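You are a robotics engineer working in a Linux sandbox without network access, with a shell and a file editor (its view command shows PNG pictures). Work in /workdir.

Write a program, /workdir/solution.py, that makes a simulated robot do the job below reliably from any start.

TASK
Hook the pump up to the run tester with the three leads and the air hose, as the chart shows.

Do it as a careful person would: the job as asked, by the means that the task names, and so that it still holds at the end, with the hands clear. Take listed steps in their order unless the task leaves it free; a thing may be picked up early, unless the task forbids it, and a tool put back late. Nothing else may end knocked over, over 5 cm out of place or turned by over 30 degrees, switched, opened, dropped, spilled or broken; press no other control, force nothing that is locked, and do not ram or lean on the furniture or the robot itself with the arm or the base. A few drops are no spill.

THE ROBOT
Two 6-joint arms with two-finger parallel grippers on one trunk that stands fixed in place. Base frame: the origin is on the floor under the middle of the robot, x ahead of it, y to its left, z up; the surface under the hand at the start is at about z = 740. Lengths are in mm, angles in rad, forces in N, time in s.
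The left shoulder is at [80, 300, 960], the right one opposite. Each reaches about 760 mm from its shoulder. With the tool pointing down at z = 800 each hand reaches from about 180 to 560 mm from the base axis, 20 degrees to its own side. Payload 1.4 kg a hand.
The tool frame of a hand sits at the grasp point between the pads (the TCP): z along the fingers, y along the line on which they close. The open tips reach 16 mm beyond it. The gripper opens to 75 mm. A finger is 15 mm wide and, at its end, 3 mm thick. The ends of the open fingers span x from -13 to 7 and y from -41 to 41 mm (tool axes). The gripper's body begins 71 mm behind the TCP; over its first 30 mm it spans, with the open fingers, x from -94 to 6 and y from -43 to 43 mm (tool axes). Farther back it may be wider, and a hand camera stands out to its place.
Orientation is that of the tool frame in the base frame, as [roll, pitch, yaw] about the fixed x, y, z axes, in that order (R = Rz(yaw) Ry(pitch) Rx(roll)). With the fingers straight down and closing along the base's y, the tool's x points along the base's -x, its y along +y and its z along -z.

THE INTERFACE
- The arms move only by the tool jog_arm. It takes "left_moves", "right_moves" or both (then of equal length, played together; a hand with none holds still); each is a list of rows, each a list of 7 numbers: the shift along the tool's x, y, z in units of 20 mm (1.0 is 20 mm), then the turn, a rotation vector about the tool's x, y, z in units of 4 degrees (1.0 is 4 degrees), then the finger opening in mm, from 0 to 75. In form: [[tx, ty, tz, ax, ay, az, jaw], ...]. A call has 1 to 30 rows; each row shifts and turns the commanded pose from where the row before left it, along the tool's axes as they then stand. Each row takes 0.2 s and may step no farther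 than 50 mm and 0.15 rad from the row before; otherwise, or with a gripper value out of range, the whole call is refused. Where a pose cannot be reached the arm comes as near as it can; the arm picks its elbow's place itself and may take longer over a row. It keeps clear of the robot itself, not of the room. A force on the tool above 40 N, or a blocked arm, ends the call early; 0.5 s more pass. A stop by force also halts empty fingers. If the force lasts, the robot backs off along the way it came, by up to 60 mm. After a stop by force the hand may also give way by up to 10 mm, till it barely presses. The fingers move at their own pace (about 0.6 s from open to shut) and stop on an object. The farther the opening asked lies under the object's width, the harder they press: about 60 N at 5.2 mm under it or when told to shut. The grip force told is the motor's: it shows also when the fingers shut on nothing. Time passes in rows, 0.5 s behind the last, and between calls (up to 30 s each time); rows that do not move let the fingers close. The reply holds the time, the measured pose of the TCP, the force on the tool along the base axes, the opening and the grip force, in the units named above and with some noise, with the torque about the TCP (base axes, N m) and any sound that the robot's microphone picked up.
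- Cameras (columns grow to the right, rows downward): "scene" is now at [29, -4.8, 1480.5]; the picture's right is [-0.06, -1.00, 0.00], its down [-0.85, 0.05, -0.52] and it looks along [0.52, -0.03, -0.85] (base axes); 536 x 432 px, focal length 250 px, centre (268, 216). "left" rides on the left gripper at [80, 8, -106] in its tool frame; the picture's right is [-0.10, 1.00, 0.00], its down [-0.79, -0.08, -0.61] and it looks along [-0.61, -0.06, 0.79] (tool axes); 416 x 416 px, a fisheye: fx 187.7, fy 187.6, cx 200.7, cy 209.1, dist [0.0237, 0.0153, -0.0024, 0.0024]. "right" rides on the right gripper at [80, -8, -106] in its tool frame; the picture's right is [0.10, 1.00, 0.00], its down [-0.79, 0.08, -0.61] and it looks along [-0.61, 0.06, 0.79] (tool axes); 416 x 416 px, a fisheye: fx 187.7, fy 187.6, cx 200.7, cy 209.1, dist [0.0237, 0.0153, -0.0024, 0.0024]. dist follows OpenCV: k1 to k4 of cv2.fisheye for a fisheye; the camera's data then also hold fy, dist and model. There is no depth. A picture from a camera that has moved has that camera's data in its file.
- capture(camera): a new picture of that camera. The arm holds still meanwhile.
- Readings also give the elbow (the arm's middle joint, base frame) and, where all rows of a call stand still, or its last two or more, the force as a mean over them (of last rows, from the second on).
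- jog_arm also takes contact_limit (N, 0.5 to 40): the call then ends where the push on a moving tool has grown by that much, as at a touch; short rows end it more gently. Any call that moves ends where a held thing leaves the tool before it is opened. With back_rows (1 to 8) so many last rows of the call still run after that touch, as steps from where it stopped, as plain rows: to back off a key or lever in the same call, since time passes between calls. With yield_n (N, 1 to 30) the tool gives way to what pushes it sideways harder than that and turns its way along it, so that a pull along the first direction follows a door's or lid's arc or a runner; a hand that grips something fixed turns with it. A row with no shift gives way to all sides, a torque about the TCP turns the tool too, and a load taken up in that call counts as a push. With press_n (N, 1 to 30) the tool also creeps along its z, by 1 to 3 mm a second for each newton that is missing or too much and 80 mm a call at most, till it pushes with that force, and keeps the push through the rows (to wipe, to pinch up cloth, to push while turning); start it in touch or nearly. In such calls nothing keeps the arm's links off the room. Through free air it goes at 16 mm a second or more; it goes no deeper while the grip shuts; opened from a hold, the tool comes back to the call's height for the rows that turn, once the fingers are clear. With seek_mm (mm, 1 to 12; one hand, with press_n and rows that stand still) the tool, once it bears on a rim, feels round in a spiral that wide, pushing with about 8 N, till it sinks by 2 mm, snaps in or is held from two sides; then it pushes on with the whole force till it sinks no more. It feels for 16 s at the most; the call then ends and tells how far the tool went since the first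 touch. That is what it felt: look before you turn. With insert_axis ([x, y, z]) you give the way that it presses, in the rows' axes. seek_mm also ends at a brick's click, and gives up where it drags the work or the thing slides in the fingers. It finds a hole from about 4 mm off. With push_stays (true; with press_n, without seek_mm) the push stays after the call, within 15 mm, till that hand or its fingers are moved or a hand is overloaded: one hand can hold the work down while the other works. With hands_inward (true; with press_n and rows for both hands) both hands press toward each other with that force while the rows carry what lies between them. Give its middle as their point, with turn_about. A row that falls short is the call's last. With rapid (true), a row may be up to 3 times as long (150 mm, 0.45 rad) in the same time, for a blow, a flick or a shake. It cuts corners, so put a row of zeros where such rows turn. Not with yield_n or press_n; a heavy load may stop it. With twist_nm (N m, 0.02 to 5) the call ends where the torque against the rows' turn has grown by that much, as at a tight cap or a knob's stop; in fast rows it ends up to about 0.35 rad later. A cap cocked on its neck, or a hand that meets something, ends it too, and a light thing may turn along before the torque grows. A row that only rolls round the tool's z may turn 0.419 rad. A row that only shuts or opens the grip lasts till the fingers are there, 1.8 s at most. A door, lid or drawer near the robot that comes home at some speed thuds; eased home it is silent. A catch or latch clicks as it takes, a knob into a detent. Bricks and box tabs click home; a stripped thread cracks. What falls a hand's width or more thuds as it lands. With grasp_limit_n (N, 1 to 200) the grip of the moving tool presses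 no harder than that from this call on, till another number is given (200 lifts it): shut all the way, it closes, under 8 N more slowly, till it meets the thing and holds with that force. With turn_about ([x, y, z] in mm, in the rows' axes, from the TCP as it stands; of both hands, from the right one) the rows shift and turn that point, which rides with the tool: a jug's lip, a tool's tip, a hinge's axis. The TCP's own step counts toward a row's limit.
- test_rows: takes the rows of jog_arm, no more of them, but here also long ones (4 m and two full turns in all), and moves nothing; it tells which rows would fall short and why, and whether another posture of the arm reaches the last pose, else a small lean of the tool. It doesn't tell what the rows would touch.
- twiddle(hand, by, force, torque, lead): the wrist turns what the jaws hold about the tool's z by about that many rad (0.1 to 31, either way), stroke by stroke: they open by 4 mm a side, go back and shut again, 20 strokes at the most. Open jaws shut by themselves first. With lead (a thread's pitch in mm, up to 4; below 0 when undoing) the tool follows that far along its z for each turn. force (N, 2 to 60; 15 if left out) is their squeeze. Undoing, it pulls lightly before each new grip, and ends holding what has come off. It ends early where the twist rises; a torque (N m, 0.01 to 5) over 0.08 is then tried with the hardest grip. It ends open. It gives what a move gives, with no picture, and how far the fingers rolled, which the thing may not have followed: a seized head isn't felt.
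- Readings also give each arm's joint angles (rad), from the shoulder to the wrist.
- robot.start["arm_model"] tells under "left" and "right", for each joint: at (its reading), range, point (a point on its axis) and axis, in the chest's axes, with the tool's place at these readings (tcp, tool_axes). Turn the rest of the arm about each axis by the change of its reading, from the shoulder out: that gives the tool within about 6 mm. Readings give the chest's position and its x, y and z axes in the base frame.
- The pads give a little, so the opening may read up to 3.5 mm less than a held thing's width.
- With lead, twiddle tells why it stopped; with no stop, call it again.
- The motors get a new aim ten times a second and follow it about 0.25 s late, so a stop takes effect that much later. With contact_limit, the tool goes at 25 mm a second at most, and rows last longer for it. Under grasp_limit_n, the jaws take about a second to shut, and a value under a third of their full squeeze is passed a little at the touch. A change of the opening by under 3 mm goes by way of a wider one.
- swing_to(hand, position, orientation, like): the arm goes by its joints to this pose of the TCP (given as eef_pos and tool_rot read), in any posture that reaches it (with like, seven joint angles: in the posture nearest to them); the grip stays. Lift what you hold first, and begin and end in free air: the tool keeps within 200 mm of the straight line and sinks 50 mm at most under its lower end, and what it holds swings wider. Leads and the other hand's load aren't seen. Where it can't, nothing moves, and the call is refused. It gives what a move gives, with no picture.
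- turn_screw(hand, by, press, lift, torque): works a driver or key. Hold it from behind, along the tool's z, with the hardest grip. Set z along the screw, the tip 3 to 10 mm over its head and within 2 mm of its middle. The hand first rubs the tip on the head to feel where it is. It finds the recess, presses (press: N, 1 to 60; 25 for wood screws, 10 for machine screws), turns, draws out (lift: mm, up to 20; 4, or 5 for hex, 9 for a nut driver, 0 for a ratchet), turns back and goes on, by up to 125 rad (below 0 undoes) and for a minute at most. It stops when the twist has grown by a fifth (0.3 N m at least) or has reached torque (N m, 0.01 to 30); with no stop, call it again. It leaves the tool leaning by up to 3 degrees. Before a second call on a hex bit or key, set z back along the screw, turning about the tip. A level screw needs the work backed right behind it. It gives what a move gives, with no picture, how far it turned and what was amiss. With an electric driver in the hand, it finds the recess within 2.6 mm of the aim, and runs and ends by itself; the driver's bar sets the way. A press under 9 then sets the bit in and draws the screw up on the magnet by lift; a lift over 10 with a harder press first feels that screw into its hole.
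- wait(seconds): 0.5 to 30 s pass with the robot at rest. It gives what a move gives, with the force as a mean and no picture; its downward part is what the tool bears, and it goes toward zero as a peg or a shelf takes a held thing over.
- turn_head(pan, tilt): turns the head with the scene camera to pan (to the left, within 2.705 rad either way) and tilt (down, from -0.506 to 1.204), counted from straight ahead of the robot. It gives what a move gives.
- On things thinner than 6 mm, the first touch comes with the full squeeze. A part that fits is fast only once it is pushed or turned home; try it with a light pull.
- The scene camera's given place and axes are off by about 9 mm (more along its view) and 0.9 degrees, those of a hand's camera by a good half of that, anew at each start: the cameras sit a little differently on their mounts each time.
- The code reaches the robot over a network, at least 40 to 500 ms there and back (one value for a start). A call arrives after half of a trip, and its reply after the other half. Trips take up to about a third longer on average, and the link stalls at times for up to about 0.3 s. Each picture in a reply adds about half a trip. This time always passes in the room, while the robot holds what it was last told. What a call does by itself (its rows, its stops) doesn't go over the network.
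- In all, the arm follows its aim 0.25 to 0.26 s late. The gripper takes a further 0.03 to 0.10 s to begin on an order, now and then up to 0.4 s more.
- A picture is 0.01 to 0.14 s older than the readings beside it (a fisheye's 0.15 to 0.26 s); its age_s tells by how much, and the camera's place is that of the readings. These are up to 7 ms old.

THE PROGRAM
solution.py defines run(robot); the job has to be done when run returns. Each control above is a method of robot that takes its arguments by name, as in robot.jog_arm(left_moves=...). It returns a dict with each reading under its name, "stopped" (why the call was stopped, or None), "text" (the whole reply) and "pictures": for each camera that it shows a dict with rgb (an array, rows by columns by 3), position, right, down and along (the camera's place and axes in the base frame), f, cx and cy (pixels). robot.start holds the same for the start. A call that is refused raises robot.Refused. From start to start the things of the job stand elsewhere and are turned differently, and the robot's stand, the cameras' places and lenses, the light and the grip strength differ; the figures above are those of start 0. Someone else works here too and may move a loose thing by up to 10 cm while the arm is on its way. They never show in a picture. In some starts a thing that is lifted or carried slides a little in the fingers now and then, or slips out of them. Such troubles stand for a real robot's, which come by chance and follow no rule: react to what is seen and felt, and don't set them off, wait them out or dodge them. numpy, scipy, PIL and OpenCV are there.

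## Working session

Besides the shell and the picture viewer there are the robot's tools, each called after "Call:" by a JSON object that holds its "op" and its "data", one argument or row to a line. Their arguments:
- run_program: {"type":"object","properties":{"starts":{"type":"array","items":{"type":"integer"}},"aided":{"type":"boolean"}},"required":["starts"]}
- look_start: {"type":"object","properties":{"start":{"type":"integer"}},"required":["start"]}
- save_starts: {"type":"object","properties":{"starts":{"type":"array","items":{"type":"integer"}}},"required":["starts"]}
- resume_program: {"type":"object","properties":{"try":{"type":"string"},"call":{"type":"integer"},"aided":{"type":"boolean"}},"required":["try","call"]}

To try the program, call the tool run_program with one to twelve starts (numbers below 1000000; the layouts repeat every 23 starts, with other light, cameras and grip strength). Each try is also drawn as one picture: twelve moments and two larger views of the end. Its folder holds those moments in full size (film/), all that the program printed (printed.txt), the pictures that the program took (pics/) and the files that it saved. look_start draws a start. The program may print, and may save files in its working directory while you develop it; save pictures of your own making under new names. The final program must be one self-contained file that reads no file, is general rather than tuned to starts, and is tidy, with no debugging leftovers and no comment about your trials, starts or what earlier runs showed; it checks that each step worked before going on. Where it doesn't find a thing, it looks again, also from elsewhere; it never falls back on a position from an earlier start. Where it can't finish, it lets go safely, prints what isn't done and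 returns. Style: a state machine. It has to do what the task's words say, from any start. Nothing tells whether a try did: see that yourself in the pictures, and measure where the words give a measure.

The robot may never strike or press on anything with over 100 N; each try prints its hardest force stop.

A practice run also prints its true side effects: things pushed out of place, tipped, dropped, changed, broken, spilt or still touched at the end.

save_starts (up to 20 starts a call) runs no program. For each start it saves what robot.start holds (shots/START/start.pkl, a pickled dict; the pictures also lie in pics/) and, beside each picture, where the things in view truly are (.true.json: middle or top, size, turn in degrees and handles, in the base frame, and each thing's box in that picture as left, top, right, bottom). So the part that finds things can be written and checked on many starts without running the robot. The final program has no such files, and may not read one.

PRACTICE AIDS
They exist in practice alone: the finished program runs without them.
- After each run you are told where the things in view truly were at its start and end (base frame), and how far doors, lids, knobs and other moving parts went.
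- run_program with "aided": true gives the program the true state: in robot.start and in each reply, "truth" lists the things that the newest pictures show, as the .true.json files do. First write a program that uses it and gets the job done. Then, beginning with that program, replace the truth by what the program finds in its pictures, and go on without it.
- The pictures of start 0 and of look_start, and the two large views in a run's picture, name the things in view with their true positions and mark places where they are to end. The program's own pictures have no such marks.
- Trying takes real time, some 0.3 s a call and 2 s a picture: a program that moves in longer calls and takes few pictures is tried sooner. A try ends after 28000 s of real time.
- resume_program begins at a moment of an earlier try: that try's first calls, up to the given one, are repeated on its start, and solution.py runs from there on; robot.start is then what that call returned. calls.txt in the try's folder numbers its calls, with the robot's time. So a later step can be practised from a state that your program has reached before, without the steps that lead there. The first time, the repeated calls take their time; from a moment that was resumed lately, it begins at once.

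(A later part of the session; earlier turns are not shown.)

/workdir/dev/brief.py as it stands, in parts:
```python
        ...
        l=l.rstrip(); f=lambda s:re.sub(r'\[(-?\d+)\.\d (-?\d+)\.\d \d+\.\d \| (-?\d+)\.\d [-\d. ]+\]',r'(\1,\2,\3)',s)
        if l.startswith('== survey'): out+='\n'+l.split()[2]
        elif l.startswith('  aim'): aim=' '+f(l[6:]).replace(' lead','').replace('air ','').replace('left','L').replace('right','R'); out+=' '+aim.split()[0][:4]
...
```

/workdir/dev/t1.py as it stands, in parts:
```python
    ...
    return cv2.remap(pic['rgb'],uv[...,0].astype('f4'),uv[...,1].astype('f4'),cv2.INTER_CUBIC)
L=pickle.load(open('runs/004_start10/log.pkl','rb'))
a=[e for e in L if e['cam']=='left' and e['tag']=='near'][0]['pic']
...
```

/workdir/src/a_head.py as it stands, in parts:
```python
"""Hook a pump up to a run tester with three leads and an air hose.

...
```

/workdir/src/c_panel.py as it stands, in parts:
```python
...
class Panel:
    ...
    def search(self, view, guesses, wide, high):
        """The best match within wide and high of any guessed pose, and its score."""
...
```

View /workdir/runs/031_start81/film.png

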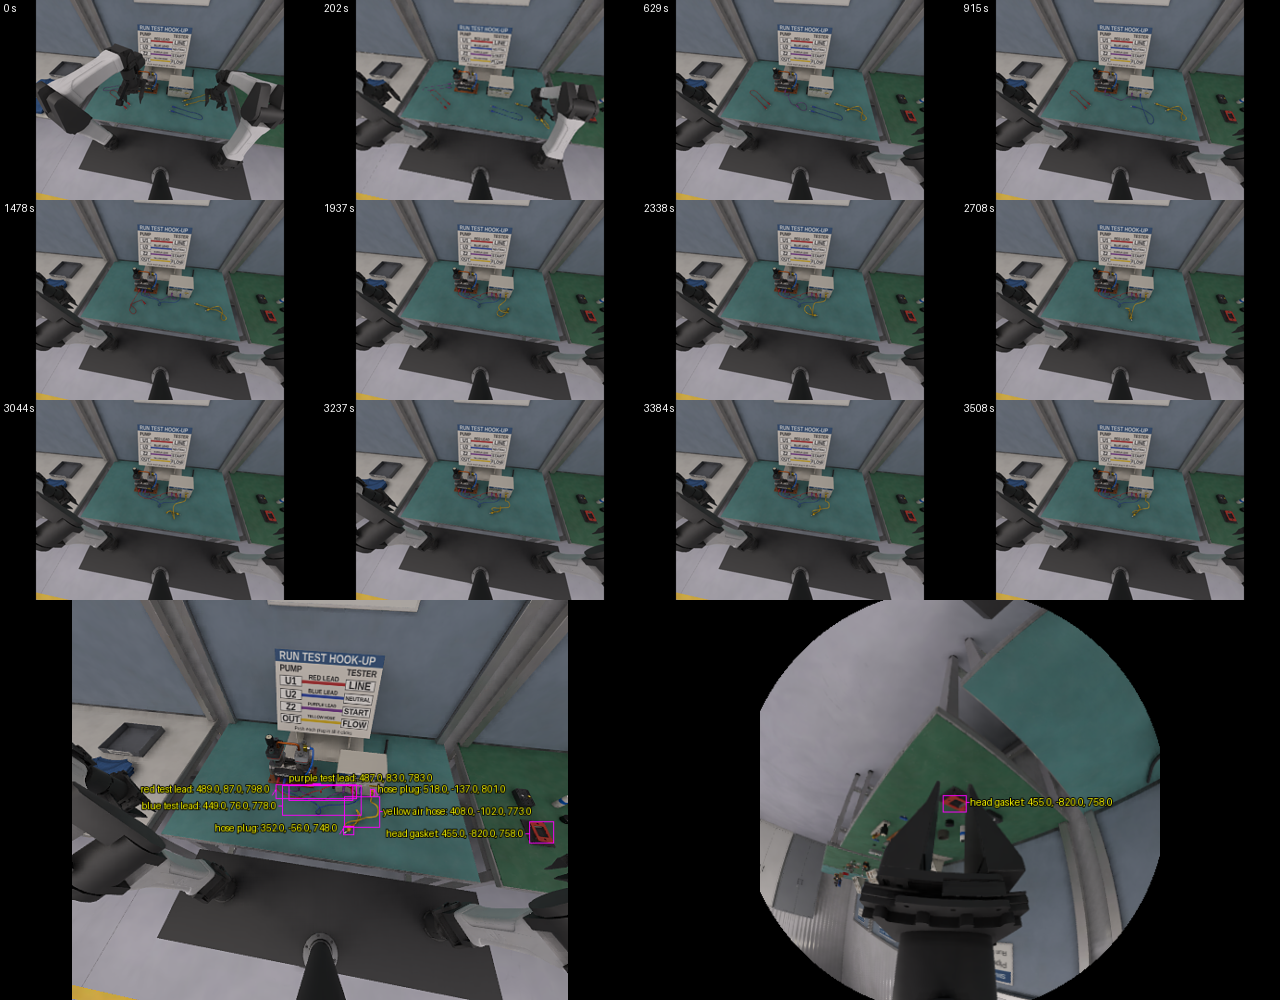

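```bash
cd /workdir && python3 - <<'E'
import cv2,numpy as np
T=[]
for s in (81,88):
    im=cv2.imread(f'runs/031_start{s}/film.png'); print(im.shape)
    for (x,y) in ((36,400),(356,400),(676,400),(996,400)):
        T.append(cv2.resize(im[y+55:y+140,x+80:x+175],None,fx=4,fy=4,interpolation=cv2.INTER_CUBIC))
cv2.imwrite('v/a.png',np.vstack([np.hstack(T[:4]),np.hstack(T[4:])]))
E
ls -s runs/*/log.pkl | awk '{print $2}' | sed 's/runs\///; s/\/log.pkl//' | tr '\n' ' '; ls runs/030_start57 runs/030_start57/pics | head -40 | tr '\n' ' '; grep -E "^  plan|true d|^== survey|^pick|^inspect|^  aim|^  opening|^bring|^lay|^measure" runs/031_start81/out.txt | awk '/survey #529/,0' | sed -E 's/ 0.0 0.0\]/]/g; s/real=[0-9]+//; s/ air hose//' | cut -c1-130 | tr '\n' ' ' | sed 's/== survey/\n/g; s/  */ /g'
```

```text
(1000, 1280, 3)
(1000, 1280, 3)
003_start0 004_start1 004_start10 004_start11 004_start12 004_start2 004_start3 004_start4 004_start5 004_start6 004_start7 004_start8 004_start9 005_start0 006_start0 007_start0 007_start13 007_start17 007_start3 007_start7 007_start9 008_start1 009_start1 016_start0 016_start1 016_start3 016_start6 017_start0 017_start1 017_start4 017_start5 017_start6 017_start9 018_start0 021_start4 024_start9 025_start10 026_start1 026_start8 028_start15 runs/030_start57: calls.txt film.png printed.txt solution.py 
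 #529 t=1625 red lead aim [469.7 -232.4 748.0 | 72.0] right plan plug right cost -5 plug [479.1 -235.3 748.0 | 77.0] open 31 lean 49 gx -24.1 -> FLOW true d [ 6.6 2. -1. ] z 747.0 yaw 167.0 tilt 90 opening 13.6 grasp [-24.4 0.0 7.8 | 180.0 48.7 180.0] socket [517.8 -135.6 802.0 | 0.2] d [-1.1 1. 1.5] true d [10.9 -2.1 1.5] z 799.0 yaw 91.0 tilt 90 
 #554 t=1696 aim [395.5 -220.0 748.0 | -8.0] left plan pull right cost 100 plug [327.9 -243.3 743.5 | 126.1] open 23.0 lean -49 gx 0.1 -> [422.0 -70.0 743.5 | 126.1] true d [ 61. -47. 4.5] z 748.0 yaw 51.0 tilt 90 opening 4.9 grasp [0.1 0.0 12.3 | -0.0 49.0 180.0] 
 #579 t=1782 aim [398.9 -71.9 748.0 | 172.0] right plan move right cost 272 plug [406.9 -64.7 748.0 | 124.0] open 30 lean 0 gx -12.0 -> [394.0 0.0 748.0 | 0.0] true d [ 63.4 -73.4 1. ] z 749.0 yaw 42.0 tilt 90 pick: the fingers came down on something 
 #590 t=1820 aim [395.3 -70.6 748.0 | 173.0] right plan move right cost 298 plug [407.8 -62.0 748.0 | 125.0] open 30 lean -0 gx -12.0 -> [394.0 -35.0 748.0 | -30.0] true d [ 63.3 -76.2 1. ] z 749.0 yaw 43.0 tilt 90 pick: the fingers shut to 5.0 mm 
 #605 t=1872 aim [377.6 -105.5 748.0 | -106.0] right plan move right cost 78 plug [412.7 -102.5 748.0 | -25.0] open 30 lean 25 gx -18.8 -> [422.0 -175.0 748.0 | -30.0] true d [12.2 -4.6 0. ] z 748.0 yaw 60.0 tilt 87 opening 14.1 grasp [-18.8 0.0 9.5 | 180.0 25.0 180.0] 
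 #621 t=1933 aim [376.0 -94.4 748.0 | -170.0] right plan pull right cost 92 plug [390.9 -104.4 743.5 | 104.8] open 23.0 lean 25 gx -18.8 -> [310.0 -210.0 743.5 | 104.8] true d [ 27. -53. 5.5] z 749.0 yaw 65.0 tilt 85 opening 4.7 grasp [-18.8 0.0 14.0 | 180.0 25.0 180.0] 
 #639 t=2000 aim [372.2 -166.9 748.0 | -17.0] right plan pull left cost 97 plug [313.0 -176.7 743.5 | 70.3] open 23.0 lean -25 gx -5.2 -> [282.0 -35.0 743.5 | 70.3] true d [ 30. -76. 6.5] z 750.0 yaw 23.0 tilt 73 opening 4.1 grasp [-5.2 0.0 14.0 | -0.0 25.0 180.0] 
 #660 t=2090 aim [344.8 -91.1 748.0 | -170.0] right inspect: no plug of the lies here 
 #667 t=2119 aim [278.1 -103.6 748.0 | -172.0] left plan pull left cost 149 plug [372.4 -74.2 743.5 | 18.3] open 23.0 lean 0 gx -12.0 -> [366.0 70.0 743.5 | 18.3] true d [-59. -37. 7.5] z 751.0 yaw 12.0 tilt 70 opening 5.0 grasp [-12.0 0.0 12.5 | 180.0 0.0 180.0] lay_down: the cable is caught 
 #688 t=2201 aim [316.0 -104.1 748.0 | -77.0] right plan move right cost 40 plug [317.5 -105.5 748.0 | -87.0] open 30 lean -20 gx -6.5 -> [394.0 -175.0 748.0 | -60.0] true d [11.1 -3.5 1. ] z 749.0 yaw 5.0 tilt 83 opening 13.6 grasp [-6.5 0.0 9.8 | 180.0 -20.0 180.0] 
 #704 t=2262 aim [394.5 -51.6 748.0 | 179.0] right plan plug left cost -7 plug [410.7 -53.9 748.0 | -5.0] open 31 lean 49 gx -24.1 -> OUT true d [-49.7 -28.1 0. ] z 748.0 yaw 20.0 tilt 87 pick: the fingers shut to 0.2 mm 
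 #722 t=2331 aim [449.8 -50.5 748.0 | -20.0] left inspect: no plug of the lies here 
 #728 t=2361 aim [327.2 -37.1 748.0 | -176.0] right plan move right cost 35 plug [343.6 -74.2 748.0 | -87.0] open 30 lean -25 gx -5.2 -> [394.0 -105.0 748.0 | -60.0] true d [6. 0.2 1. ] z 749.0 yaw -2.0 tilt 82 opening 13.6 grasp [-5.2 0.0 9.5 | -0.0 25.0 180.0] 
 #747 t=2436 aim [367.3 -63.8 748.0 | -75.0] right plan plug left cost -7 plug [370.7 -66.2 748.0 | -74.0] open 31 lean 49 gx -24.1 -> OUT true d [ 8.6 -1.3 0. ] z 748.0 yaw 13.0 tilt 88 opening 13.4 grasp [-18.9 0.0 7.5 | 180.0 50.8 180.0] measure: the plug sits too far askew 
 #776 t=2553 aim [299.7 -32.3 748.0 | 176.0] right plan move right cost 229 plug [302.0 -36.2 748.0 | -152.0] open 30 lean 0 gx -12.0 -> [394.0 -140.0 748.0 | -60.0] true d [11.4 -5.4 1. ] z 749.0 yaw 98.0 tilt 85 pick: the fingers came down on something 
 #787 t=2602 aim [298.2 -33.4 748.0 | -171.0] right plan pull right cost 248 plug [374.2 -43.8 743.5 | 169.5] open 23.0 lean -25 gx -5.2 -> [422.0 -175.0 743.5 | 169.5] true d [-65. 11. 5.5] z 749.0 yaw 106.0 tilt 83 pick: the fingers shut to 0.7 mm 
 #800 t=2654 aim [298.2 -33.2 748.0 | -172.0] right plan move right cost 274 plug [302.6 -39.1 748.0 | -162.0] open 30 lean 0 gx -12.0 -> [394.0 -140.0 748.0 | -60.0] true d [7. 0.4 1. ] z 749.0 yaw 106.0 tilt 83 pick: the fingers came down on something 
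 #811 t=2702 aim [390.3 20.5 748.0 | 83.0] right plan move right cost 42 plug [378.4 25.2 748.0 | 87.0] open 30 lean 25 gx -18.8 -> [422.0 -140.0 748.0 | -30.0] true d [-56.8 -48.2 1. ] z 749.0 yaw 106.0 tilt 83 pick: the fingers shut to 4.1 mm 
 #824 t=2750 aim [305.0 -44.9 748.0 | -158.0] left inspect: no plug of the lies here 
 #834 t=2804 aim [391.5 22.6 748.0 | 75.0] right plan move right cost 87 plug [375.8 23.2 748.0 | 89.0] open 30 lean 25 gx -18.8 -> [422.0 -140.0 748.0 | -30.0] true d [-47.6 -56.2 1. ] z 749.0 yaw 116.0 tilt 82 pick: the fingers shut to 4.1 mm 
 #847 t=2853 aim [390.9 22.1 748.0 | 81.0] right plan move right cost 171 plug [374.9 23.0 748.0 | 90.0] open 30 lean 49 gx -24.1 -> [450.0 -175.0 748.0 | -30.0] true d [-43.9 -60. 1. ] z 749.0 yaw 117.0 tilt 79 pick: the fingers shut to 4.9 mm 
 #860 t=2906 aim [413.7 -45.5 748.0 | -13.0] left inspect: no plug of the lies here 
 #866 t=2935 aim [456.7 -89.5 748.0 | 117.0] right plan plug left cost 9 plug [319.4 -68.0 748.0 | -137.0] open 23 lean 49 gx -24.1 -> OUT true d [ 8.8 -1.2 1. ] z 749.0 yaw 129.0 tilt 79 opening 14.1 grasp [-21.2 0.0 7.6 | 180.0 50.0 180.0] bring: the cable is caught 
 #893 t=3037 aim [348.7 -91.8 748.0 | -103.0] left plan plug left cost 38 plug [354.3 -96.6 748.0 | -96.0] open 31 lean 49 gx -24.1 -> OUT true d [8.4 1.7 3. ] z 751.0 yaw 144.0 tilt 73 opening 13.8 grasp [-22.5 0.0 7.7 | 180.0 49.5 180.0] bring: the cable is caught 
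 #913 t=3116 aim [356.2 34.3 748.0 | 127.0] left plan pull left cost 226 plug [419.7 -61.0 743.5 | 160.4] open 23.0 lean -49 gx 0.1 -> [450.0 -175.0 743.5 | 160.4] true d [-54. -2. 6.5] z 750.0 yaw 138.0 tilt 72 opening 4.5 grasp [0.1 0.0 12.3 | -0.0 49.0 180.0] 
 #931 t=3183 aim [355.5 -20.3 748.0 | 109.0] right plan move right cost 279 plug [387.0 -26.3 748.0 | 110.0] open 30 lean -20 gx -6.5 -> [394.0 -210.0 748.0 | -30.0] true d [-21.1 3.6 0. ] z 748.0 yaw 16.0 tilt 88 pick: the fingers came down on something 
 #942 t=3228 aim [351.6 -22.5 748.0 | 111.0] right inspect: no plug of the lies here 
 #948 t=3256 aim [496.5 -136.4 748.0 | 58.0] left plan pull left cost 203 plug [410.9 -148.2 743.5 | 100.3] open 23.0 lean -25 gx -5.2 -> [310.0 -105.0 743.5 | 100.3] true d [105. 22. 58.5] z 802.0 yaw 88.0 tilt 91 pick: the fingers came down on something 
 #961 t=3299 aim [414.3 -150.9 748.0 | -76.0] left plan plug left cost -7 plug [428.3 -102.1 748.0 | 6.0] open 31 lean 49 gx -24.1 -> OUT true d [-52.4 63.4 0. ] z 748.0 yaw 24.0 tilt 88 pick: the fingers shut to 5.0 mm 
 #980 t=3375 aim [416.3 -171.5 748.0 | 174.0] right plan move right cost 55 plug [425.1 -165.3 748.0 | -131.0] open 30 lean -25 gx -5.2 -> [394.0 -105.0 748.0 | -60.0] true d [85. 19.2 53. ] z 801.0 yaw 88.0 tilt 92 pick: the fingers shut to 2.4 mm 
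 #994 t=3420 aim [391.0 -107.6 748.0 | -153.0] left plan plug left cost 38 plug [437.2 -87.3 748.0 | 18.0] open 31 lean 49 gx -24.1 -> OUT true d [-70.8 40. 0. ] z 748.0 yaw 38.0 tilt 87 pick: the fingers shut to 4.4 mm 
 #1008 t=3472 aim [331.7 -45.5 748.0 | 142.0] right inspect: no plug of the lies here 
 #1015 t=3498 ls: cannot access 'runs/030_start57/pics': No such file or directory
```

View /workdir/v/a.png

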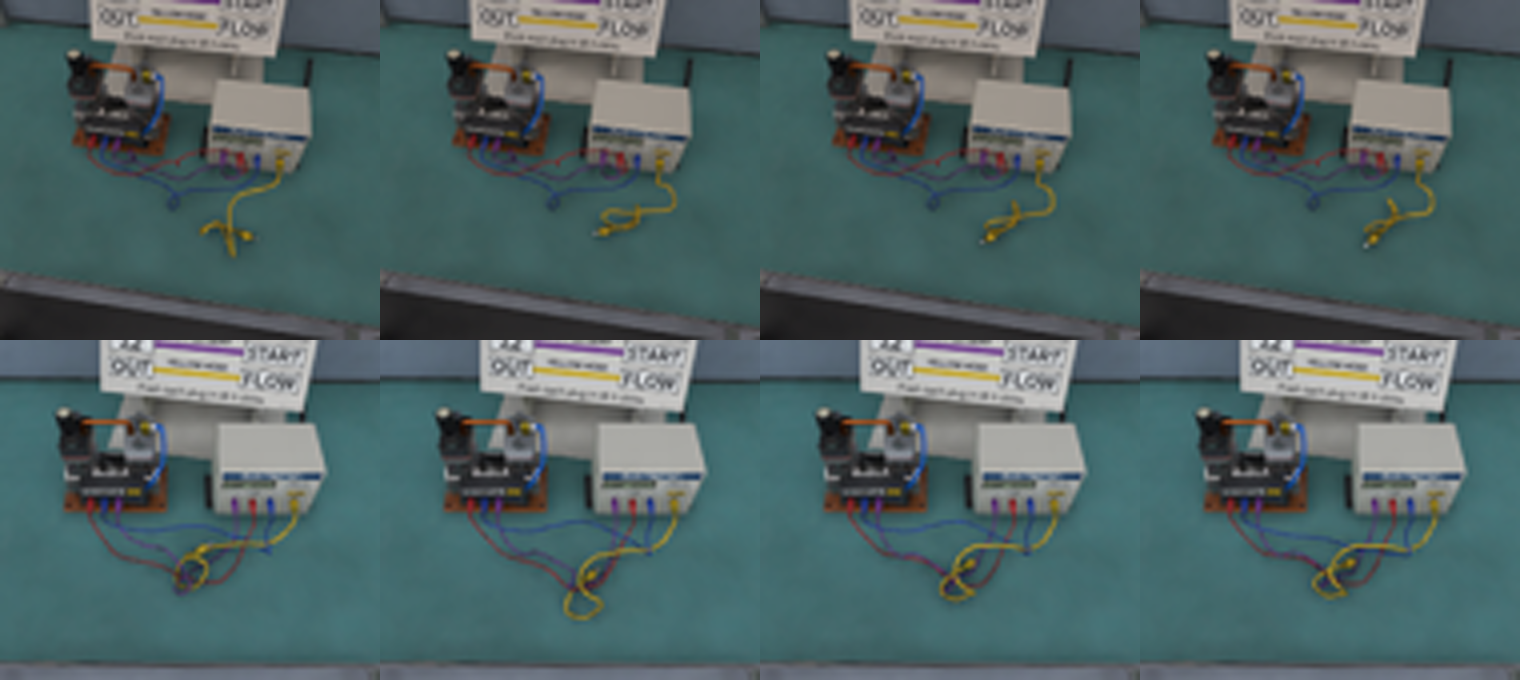

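```bash
cd /workdir && ls -S -s dev | head -8; ls shots | wc -l; cat > dev/stat.py <<'E'
import sys,re,glob,numpy as np,collections
C=collections.defaultdict(collections.Counter)
for a in sys.argv[1:]:
  for d in sorted(glob.glob(f'/workdir/runs/{a}*')):
    txt=open(d+'/out.txt').read()
    for blk in txt.split('== survey')[1:]:
        m=re.search(r'== (?:inspect|search) #\d+ t=\d+ real=\d+ (\w+)',blk)
        if not m: continue
        c=C['hose' if m[1]=='air' else 'lead']; c['rounds']+=1
        if 'no plug of' in blk: c['noplug']+=1
        p=re.search(r'  plan (\w+) .*\n(?: +true d \[([^\]]*)\])?',blk)
        if p:
            c[p[1]]+=1
            ph=p[1]!='pull' and p[2] and np.linalg.norm(np.array(p[2].split(),float)[:2]-[8,0])>22
            if ph: c['phantom plan']+=1
            elif 'pick: ' in blk: c['pickfail '+p[1]]+=1
        for k in ('does not show','askew','is caught','== release','not between','== search'):
            if k in blk: c[k]+=1
for k,c in C.items(): print(k,dict(c))
E
python3 dev/stat.py 027 029 031; grep -B3 -A1 "held None" runs/0{27,29,31}_*/out.txt | grep -E "measure #" | cut -c1-120
```

```text
total 93016
39476 tpl_pump.pkl
34000 held2.pkl
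17768 t67.pkl
 1016 seed.pkl
  180 t63.pkl
   84 core.py
   84 solution_v6.py
23
lead {'rounds': 578, 'move': 210, 'plug': 262, '== release': 217, 'pickfail plug': 22, 'pull': 98, '== search': 23, 'askew': 7, 'pickfail move': 15, 'pickfail pull': 9, 'does not show': 2, 'noplug': 7, 'phantom plan': 53, 'is caught': 22}
hose {'rounds': 256, 'plug': 116, '== release': 69, 'move': 82, 'phantom plan': 35, 'askew': 7, 'pull': 44, 'pickfail plug': 16, 'noplug': 14, '== search': 2, 'pickfail pull': 14, 'pickfail move': 7, 'is caught': 8, 'does not show': 4, 'not between': 1}
runs/027_start15/out.txt-== measure #499 t=1343 real=2428 purple lead
runs/029_start35/out.txt-== measure #657 t=2047 real=4011 air hose
runs/029_start36/out.txt-== measure #142 t=424 real=845 air hose
runs/031_start88/out.txt-== measure #430 t=1354 real=3104 air hose
runs/031_start88/out.txt-== measure #452 t=1430 real=3301 air hose
```

```bash
cd /workdir && python3 dev/brief.py 029 031 | grep -E "#####|hose" | awk '/start81|start88|start33|start35/{s=1;next} /#####/{s=0} !s' | sed 's/ hose//; s/the fingers //; s/no plug of the air lies here/none/' | cut -c1-135 | tr '\n' ';' | sed 's/#####/\n/g'
```

```text
 029_start25;#317 plug R-8 (349,-115,104)>FLOW o14 OK15;#341 move R91 (388,-111,99)>(450,-420,30) o14;#357 plug R1 (448,-417,28)>OUT o14 OK15;
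 029_start27;#215 plug R-8 (294,-95,85)>FLOW o13 OK15;#239 plug R2 (340,-100,87)>OUT o13 OK12;
 029_start28;#249 plug R-5 (341,-27,118)>FLOW o13 OK15;#275 move R50 (381,-11,110) l25>(450,-105,-30) o14;#293 pull L95 (414,-96,75) l-25>(338,-175,75) o5;#311 move R36 (345,-96,84) l0>(394,-70,-30) o14;#329 plug L-7 (402,-58,20)>OUT o14 OK15;
 029_start30;#78 pull R107 (532,-205,97)>(310,70,97) o4 <out of reach> <out of reach> <out of reach> !! lay_down: the arm fell short PUT_DOWN <out o;#107 <out of reach> plug R-5 (468,-63,72)>FLOW o14 OK15;#136 move R35 (456,-30,52) l25>(450,35,0) o14;#154 plug L-7 (454,49,40)>OUT o14 OK15;
 029_start31;#161 move R45 (345,-100,119) l0>(478,-385,30) o14;#179 move R41 (324,-200,108) l25>(394,-210,60) o14;#196 plug R0 (386,-211,96)>FLOW o14 OK15;#221 move R43 (398,-437,-107) l0>(394,-175,-60) o14;#238 plug R3 (351,-133,83)>OUT o14 miss0(-8,-3,-8) miss0(11,-23,-23) <passed its limit> miss0(12,-26,-10) miss0(3,0,-6) OK18;
 029_start36;#54 plug R19 (506,-122,91)>FLOW o14 miss5(-13,-1,-7) OK15;#83 plug L7 (481,-165,-59)>OUT !! pick: came down on something;#95 move R34 (474,-156,-58) l0>(450,-210,-60) o14;#127 plug L37 (456,-193,-55)>OUT o14 None !! measure: the plug does not show between aside(478,140,0);#150 plug L-8 (475,126,-35)>OUT o15 OK15;
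 029_start38;#356 plug R-5 (348,-16,84)>FLOW o14 OK15;#381 move R41 (304,-22,90) l25>(422,-70,-30) o14;#397 plug L-6 (439,-67,-13)>OUT o14 OK15;
 029_start40;#239 plug R-7 (352,-77,70)>FLOW o14 OK18;#265 plug R3 (395,-92,72)>OUT o14 <left the tool> !! bring: stopped in row 3 (right hand): the held thing left th;#282 plug R48 (393,-87,83)>OUT o14 REGRIP OK18;
 029_start42;#75 pull R433 (468,-209,85) l20>(282,-280,85) o4;#94 move R81 (507,-158,56)>(478,-420,30) o14;#112 plug R-8 (447,-435,-65)>FLOW o14 OK15;#135 move R51 (267,-197,124) l20>(450,-35,-30) o14;#152 plug L-4 (450,-22,-26)>OUT o14 miss0(-4,10,-17) miss0(-7,4,-1) REGRIP OK22;
 029_start43;#123 move R40 (359,-74,113) l25>(422,70,30) o14;#141 plug R-6 (408,-56,31)>FLOW o14 OK15;#167 plug L0 (399,52,44)>OUT o14 OK12;
 031_start71;#273 plug R-8 (347,-114,104)>FLOW o13 OK15;#296 plug R16 (390,-106,98)>OUT o14 OK15;
 031_start72;#75 move R73 (502,-226,54)>(478,-385,30) o14;#93 plug R-8 (449,-189,67)>FLOW o13 OK15;#118 move R66 (290,-342,-136) l20>(450,-210,-60) !! pick: shut to 3.6 mm;#129 pull R114 (353,-290,23) l25>(366,-175,23) o4;#145 plug R1 (464,-314,-48)>OUT o14 miss0(1,-2,-1) miss0(2,-2,-1) OK15;
 031_start75;#240 move R44 (333,-81,106) l0>(478,-350,30) o14;#258 plug R15 (344,-97,97)>FLOW o15 OK15;#280 plug R3 (494,-332,-31)>OUT o13 OK22;
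 031_start76;#78 pull R232 (498,-217,83) l25>(282,35,83) !! pick: came down on something;#91 pull R278 (498,-216,83)>(282,35,83) o4;#108 plug L-6 (518,-34,-1)>OUT o14 OK15;#133 plug R-5 (314,210,85)>FLOW !! pick: shut to 16.7 mm;#146 plug R40 (310,212,86)>FLOW !! pick: shut to 17.0 mm;#160 move R44 (307,213,90) l25>(394,-70,60) !! pick: shut to 17.1 mm;#397 move L83 (287,229,112) l20>(394,280,60) o14;#413 plug R-5 (396,283,68)>FLOW o14 OK15;
 031_start79;#275 plug R-6 (320,-42,97)>FLOW o14 OK15;#299 move R45 (362,-42,94) l25>(422,-140,-60) o14;#317 plug L-5 (452,-107,15)>OUT !! pick: came down on something;#329 plug L40 (452,-107,15)>OUT o14 OK18;
 031_start80;#286 plug R-5 (352,-44,98)>FLOW o13 OK15;#310 move R63 (398,-38,92) l0>(450,-245,-60) o14;#329 move L72 (432,-223,-57)>(422,-105,-60) o14;#346 plug L-6 (439,-95,-46)>OUT o14 OK15;
 031_start82;#54 plug R27 (507,-120,91)>FLOW o13 OK15;#78 plug L8 (485,-163,-58)>OUT !! pick: came down on something;#89 move R31 (477,-154,-57) l-20>(450,-210,-60) o14;#123 plug L37 (463,-196,-48)>OUT o14 miss5(7,1,8) miss5(7,1,9) REGRIP miss0(-4,1,-3) miss0(-11,0,-9) miss0(-5,2,-4) miss0(-4,0,-6) z0.0;#210 plug L-8 (422,152,23)>OUT o14 miss0(0,0,-7) miss0(-6,2,-5) miss0(-8,3,-11) miss0(-9,3,-4) miss0(-10,4,-3) miss0(3,1,-7) miss0(-9,1;
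 031_start84;#280 plug R-5 (304,-21,92)>FLOW o14 OK15;#304 move R39 (346,-20,96) l25>(422,-35,-30) o14;#322 plug L-7 (436,-26,16)>OUT o14 OK15;
 031_start86;#156 plug R-7 (348,-79,71)>FLOW o14 OK15;#179 plug R3 (392,-94,72)>OUT o14 OK15;
 031_start91;#74 move R73 (517,-168,100) l0>(422,0,60) o14;#92 plug R-8 (487,-171,27)>FLOW o14 OK15;#117 move R43 (401,-47,83) l0>(394,35,0) o14;#134 plug R2 (400,41,81)>OUT o14 <passed its limit> miss0(8,-25,-23) REGRIP miss0(0,0,-3) miss5(-10,3,-9) miss0(-6,-2,-14) miss5(-5,0,-;
```

```bash
cd /workdir && md5sum solution.py dev/solution_v6.py && wc -l src/*.py && ls runs | tail -30 && ls dev | head -150
```

```text
69ef12b59207f78b2328c15583d1d829  solution.py
69ef12b59207f78b2328c15583d1d829  dev/solution_v6.py
   16 src/a_head.py
  180 src/b_geom.py
   83 src/c_panel.py
  229 src/d_plugs.py
  296 src/e_arm.py
  168 src/f_plan.py
  516 src/g_job.py
   72 src/y_faces.py
    4 src/z_run.py
 1564 total
029_start35
029_start36
029_start38
029_start40
029_start42
029_start43
030_start46
030_start47
030_start49
030_start52
030_start55
030_start57
030_start58
030_start60
030_start62
030_start64
030_start67
030_start68
031_start71
031_start72
031_start75
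031_start76
031_start79
031_start80
031_start81
031_start82
031_start84
031_start86
031_start88
031_start91
__pycache__
aims.py
ana_fr.py
ana_k.py
ana_k2.py
brief.py
build.py
cand
cands.py
core.py
det
detcache.py
deteval.py
detset.py
ed28.py
ed29.py
endpics.py
exp1.py
exp_fr.py
exp_ins.py
exp_k.py
exp_obs.py
exp_rep.py
final.sh
harness.py
held.py
held2.pkl
kin.py
lib.py
mk.sh
mktpl.py
mont.py
panel.py
perc.py
plot.py
pm.py
restore.py
seed.pkl
show.py
solution_v6.py
src_v1
src_v2
src_v3
src_v4
src_v5
src_v6
stat.py
sub.py
t1.py
t10.py
t11.py
t12.py
t13.py
t14.py
t15.py
t16.py
t2.py
t20.py
t21.py
t22.py
t23.py
t24.py
t25.py
t3.py
t30.py
t31.py
t4.py
t40.py
t41.py
t42.py
t5.py
t50.py
t51.py
t52.py
t53.py
t6.py
t60.py
t61.py
t62.pkl
t62.py
t63.pkl
t63.py
t64.py
t65.py
t66.py
t67.pkl
t67.py
t68.py
t69.py
t7.py
t70.py
t71.py
t8.py
t9.py
tplH.pkl
tpl_pump.pkl
trace_job.py
vw.py
```

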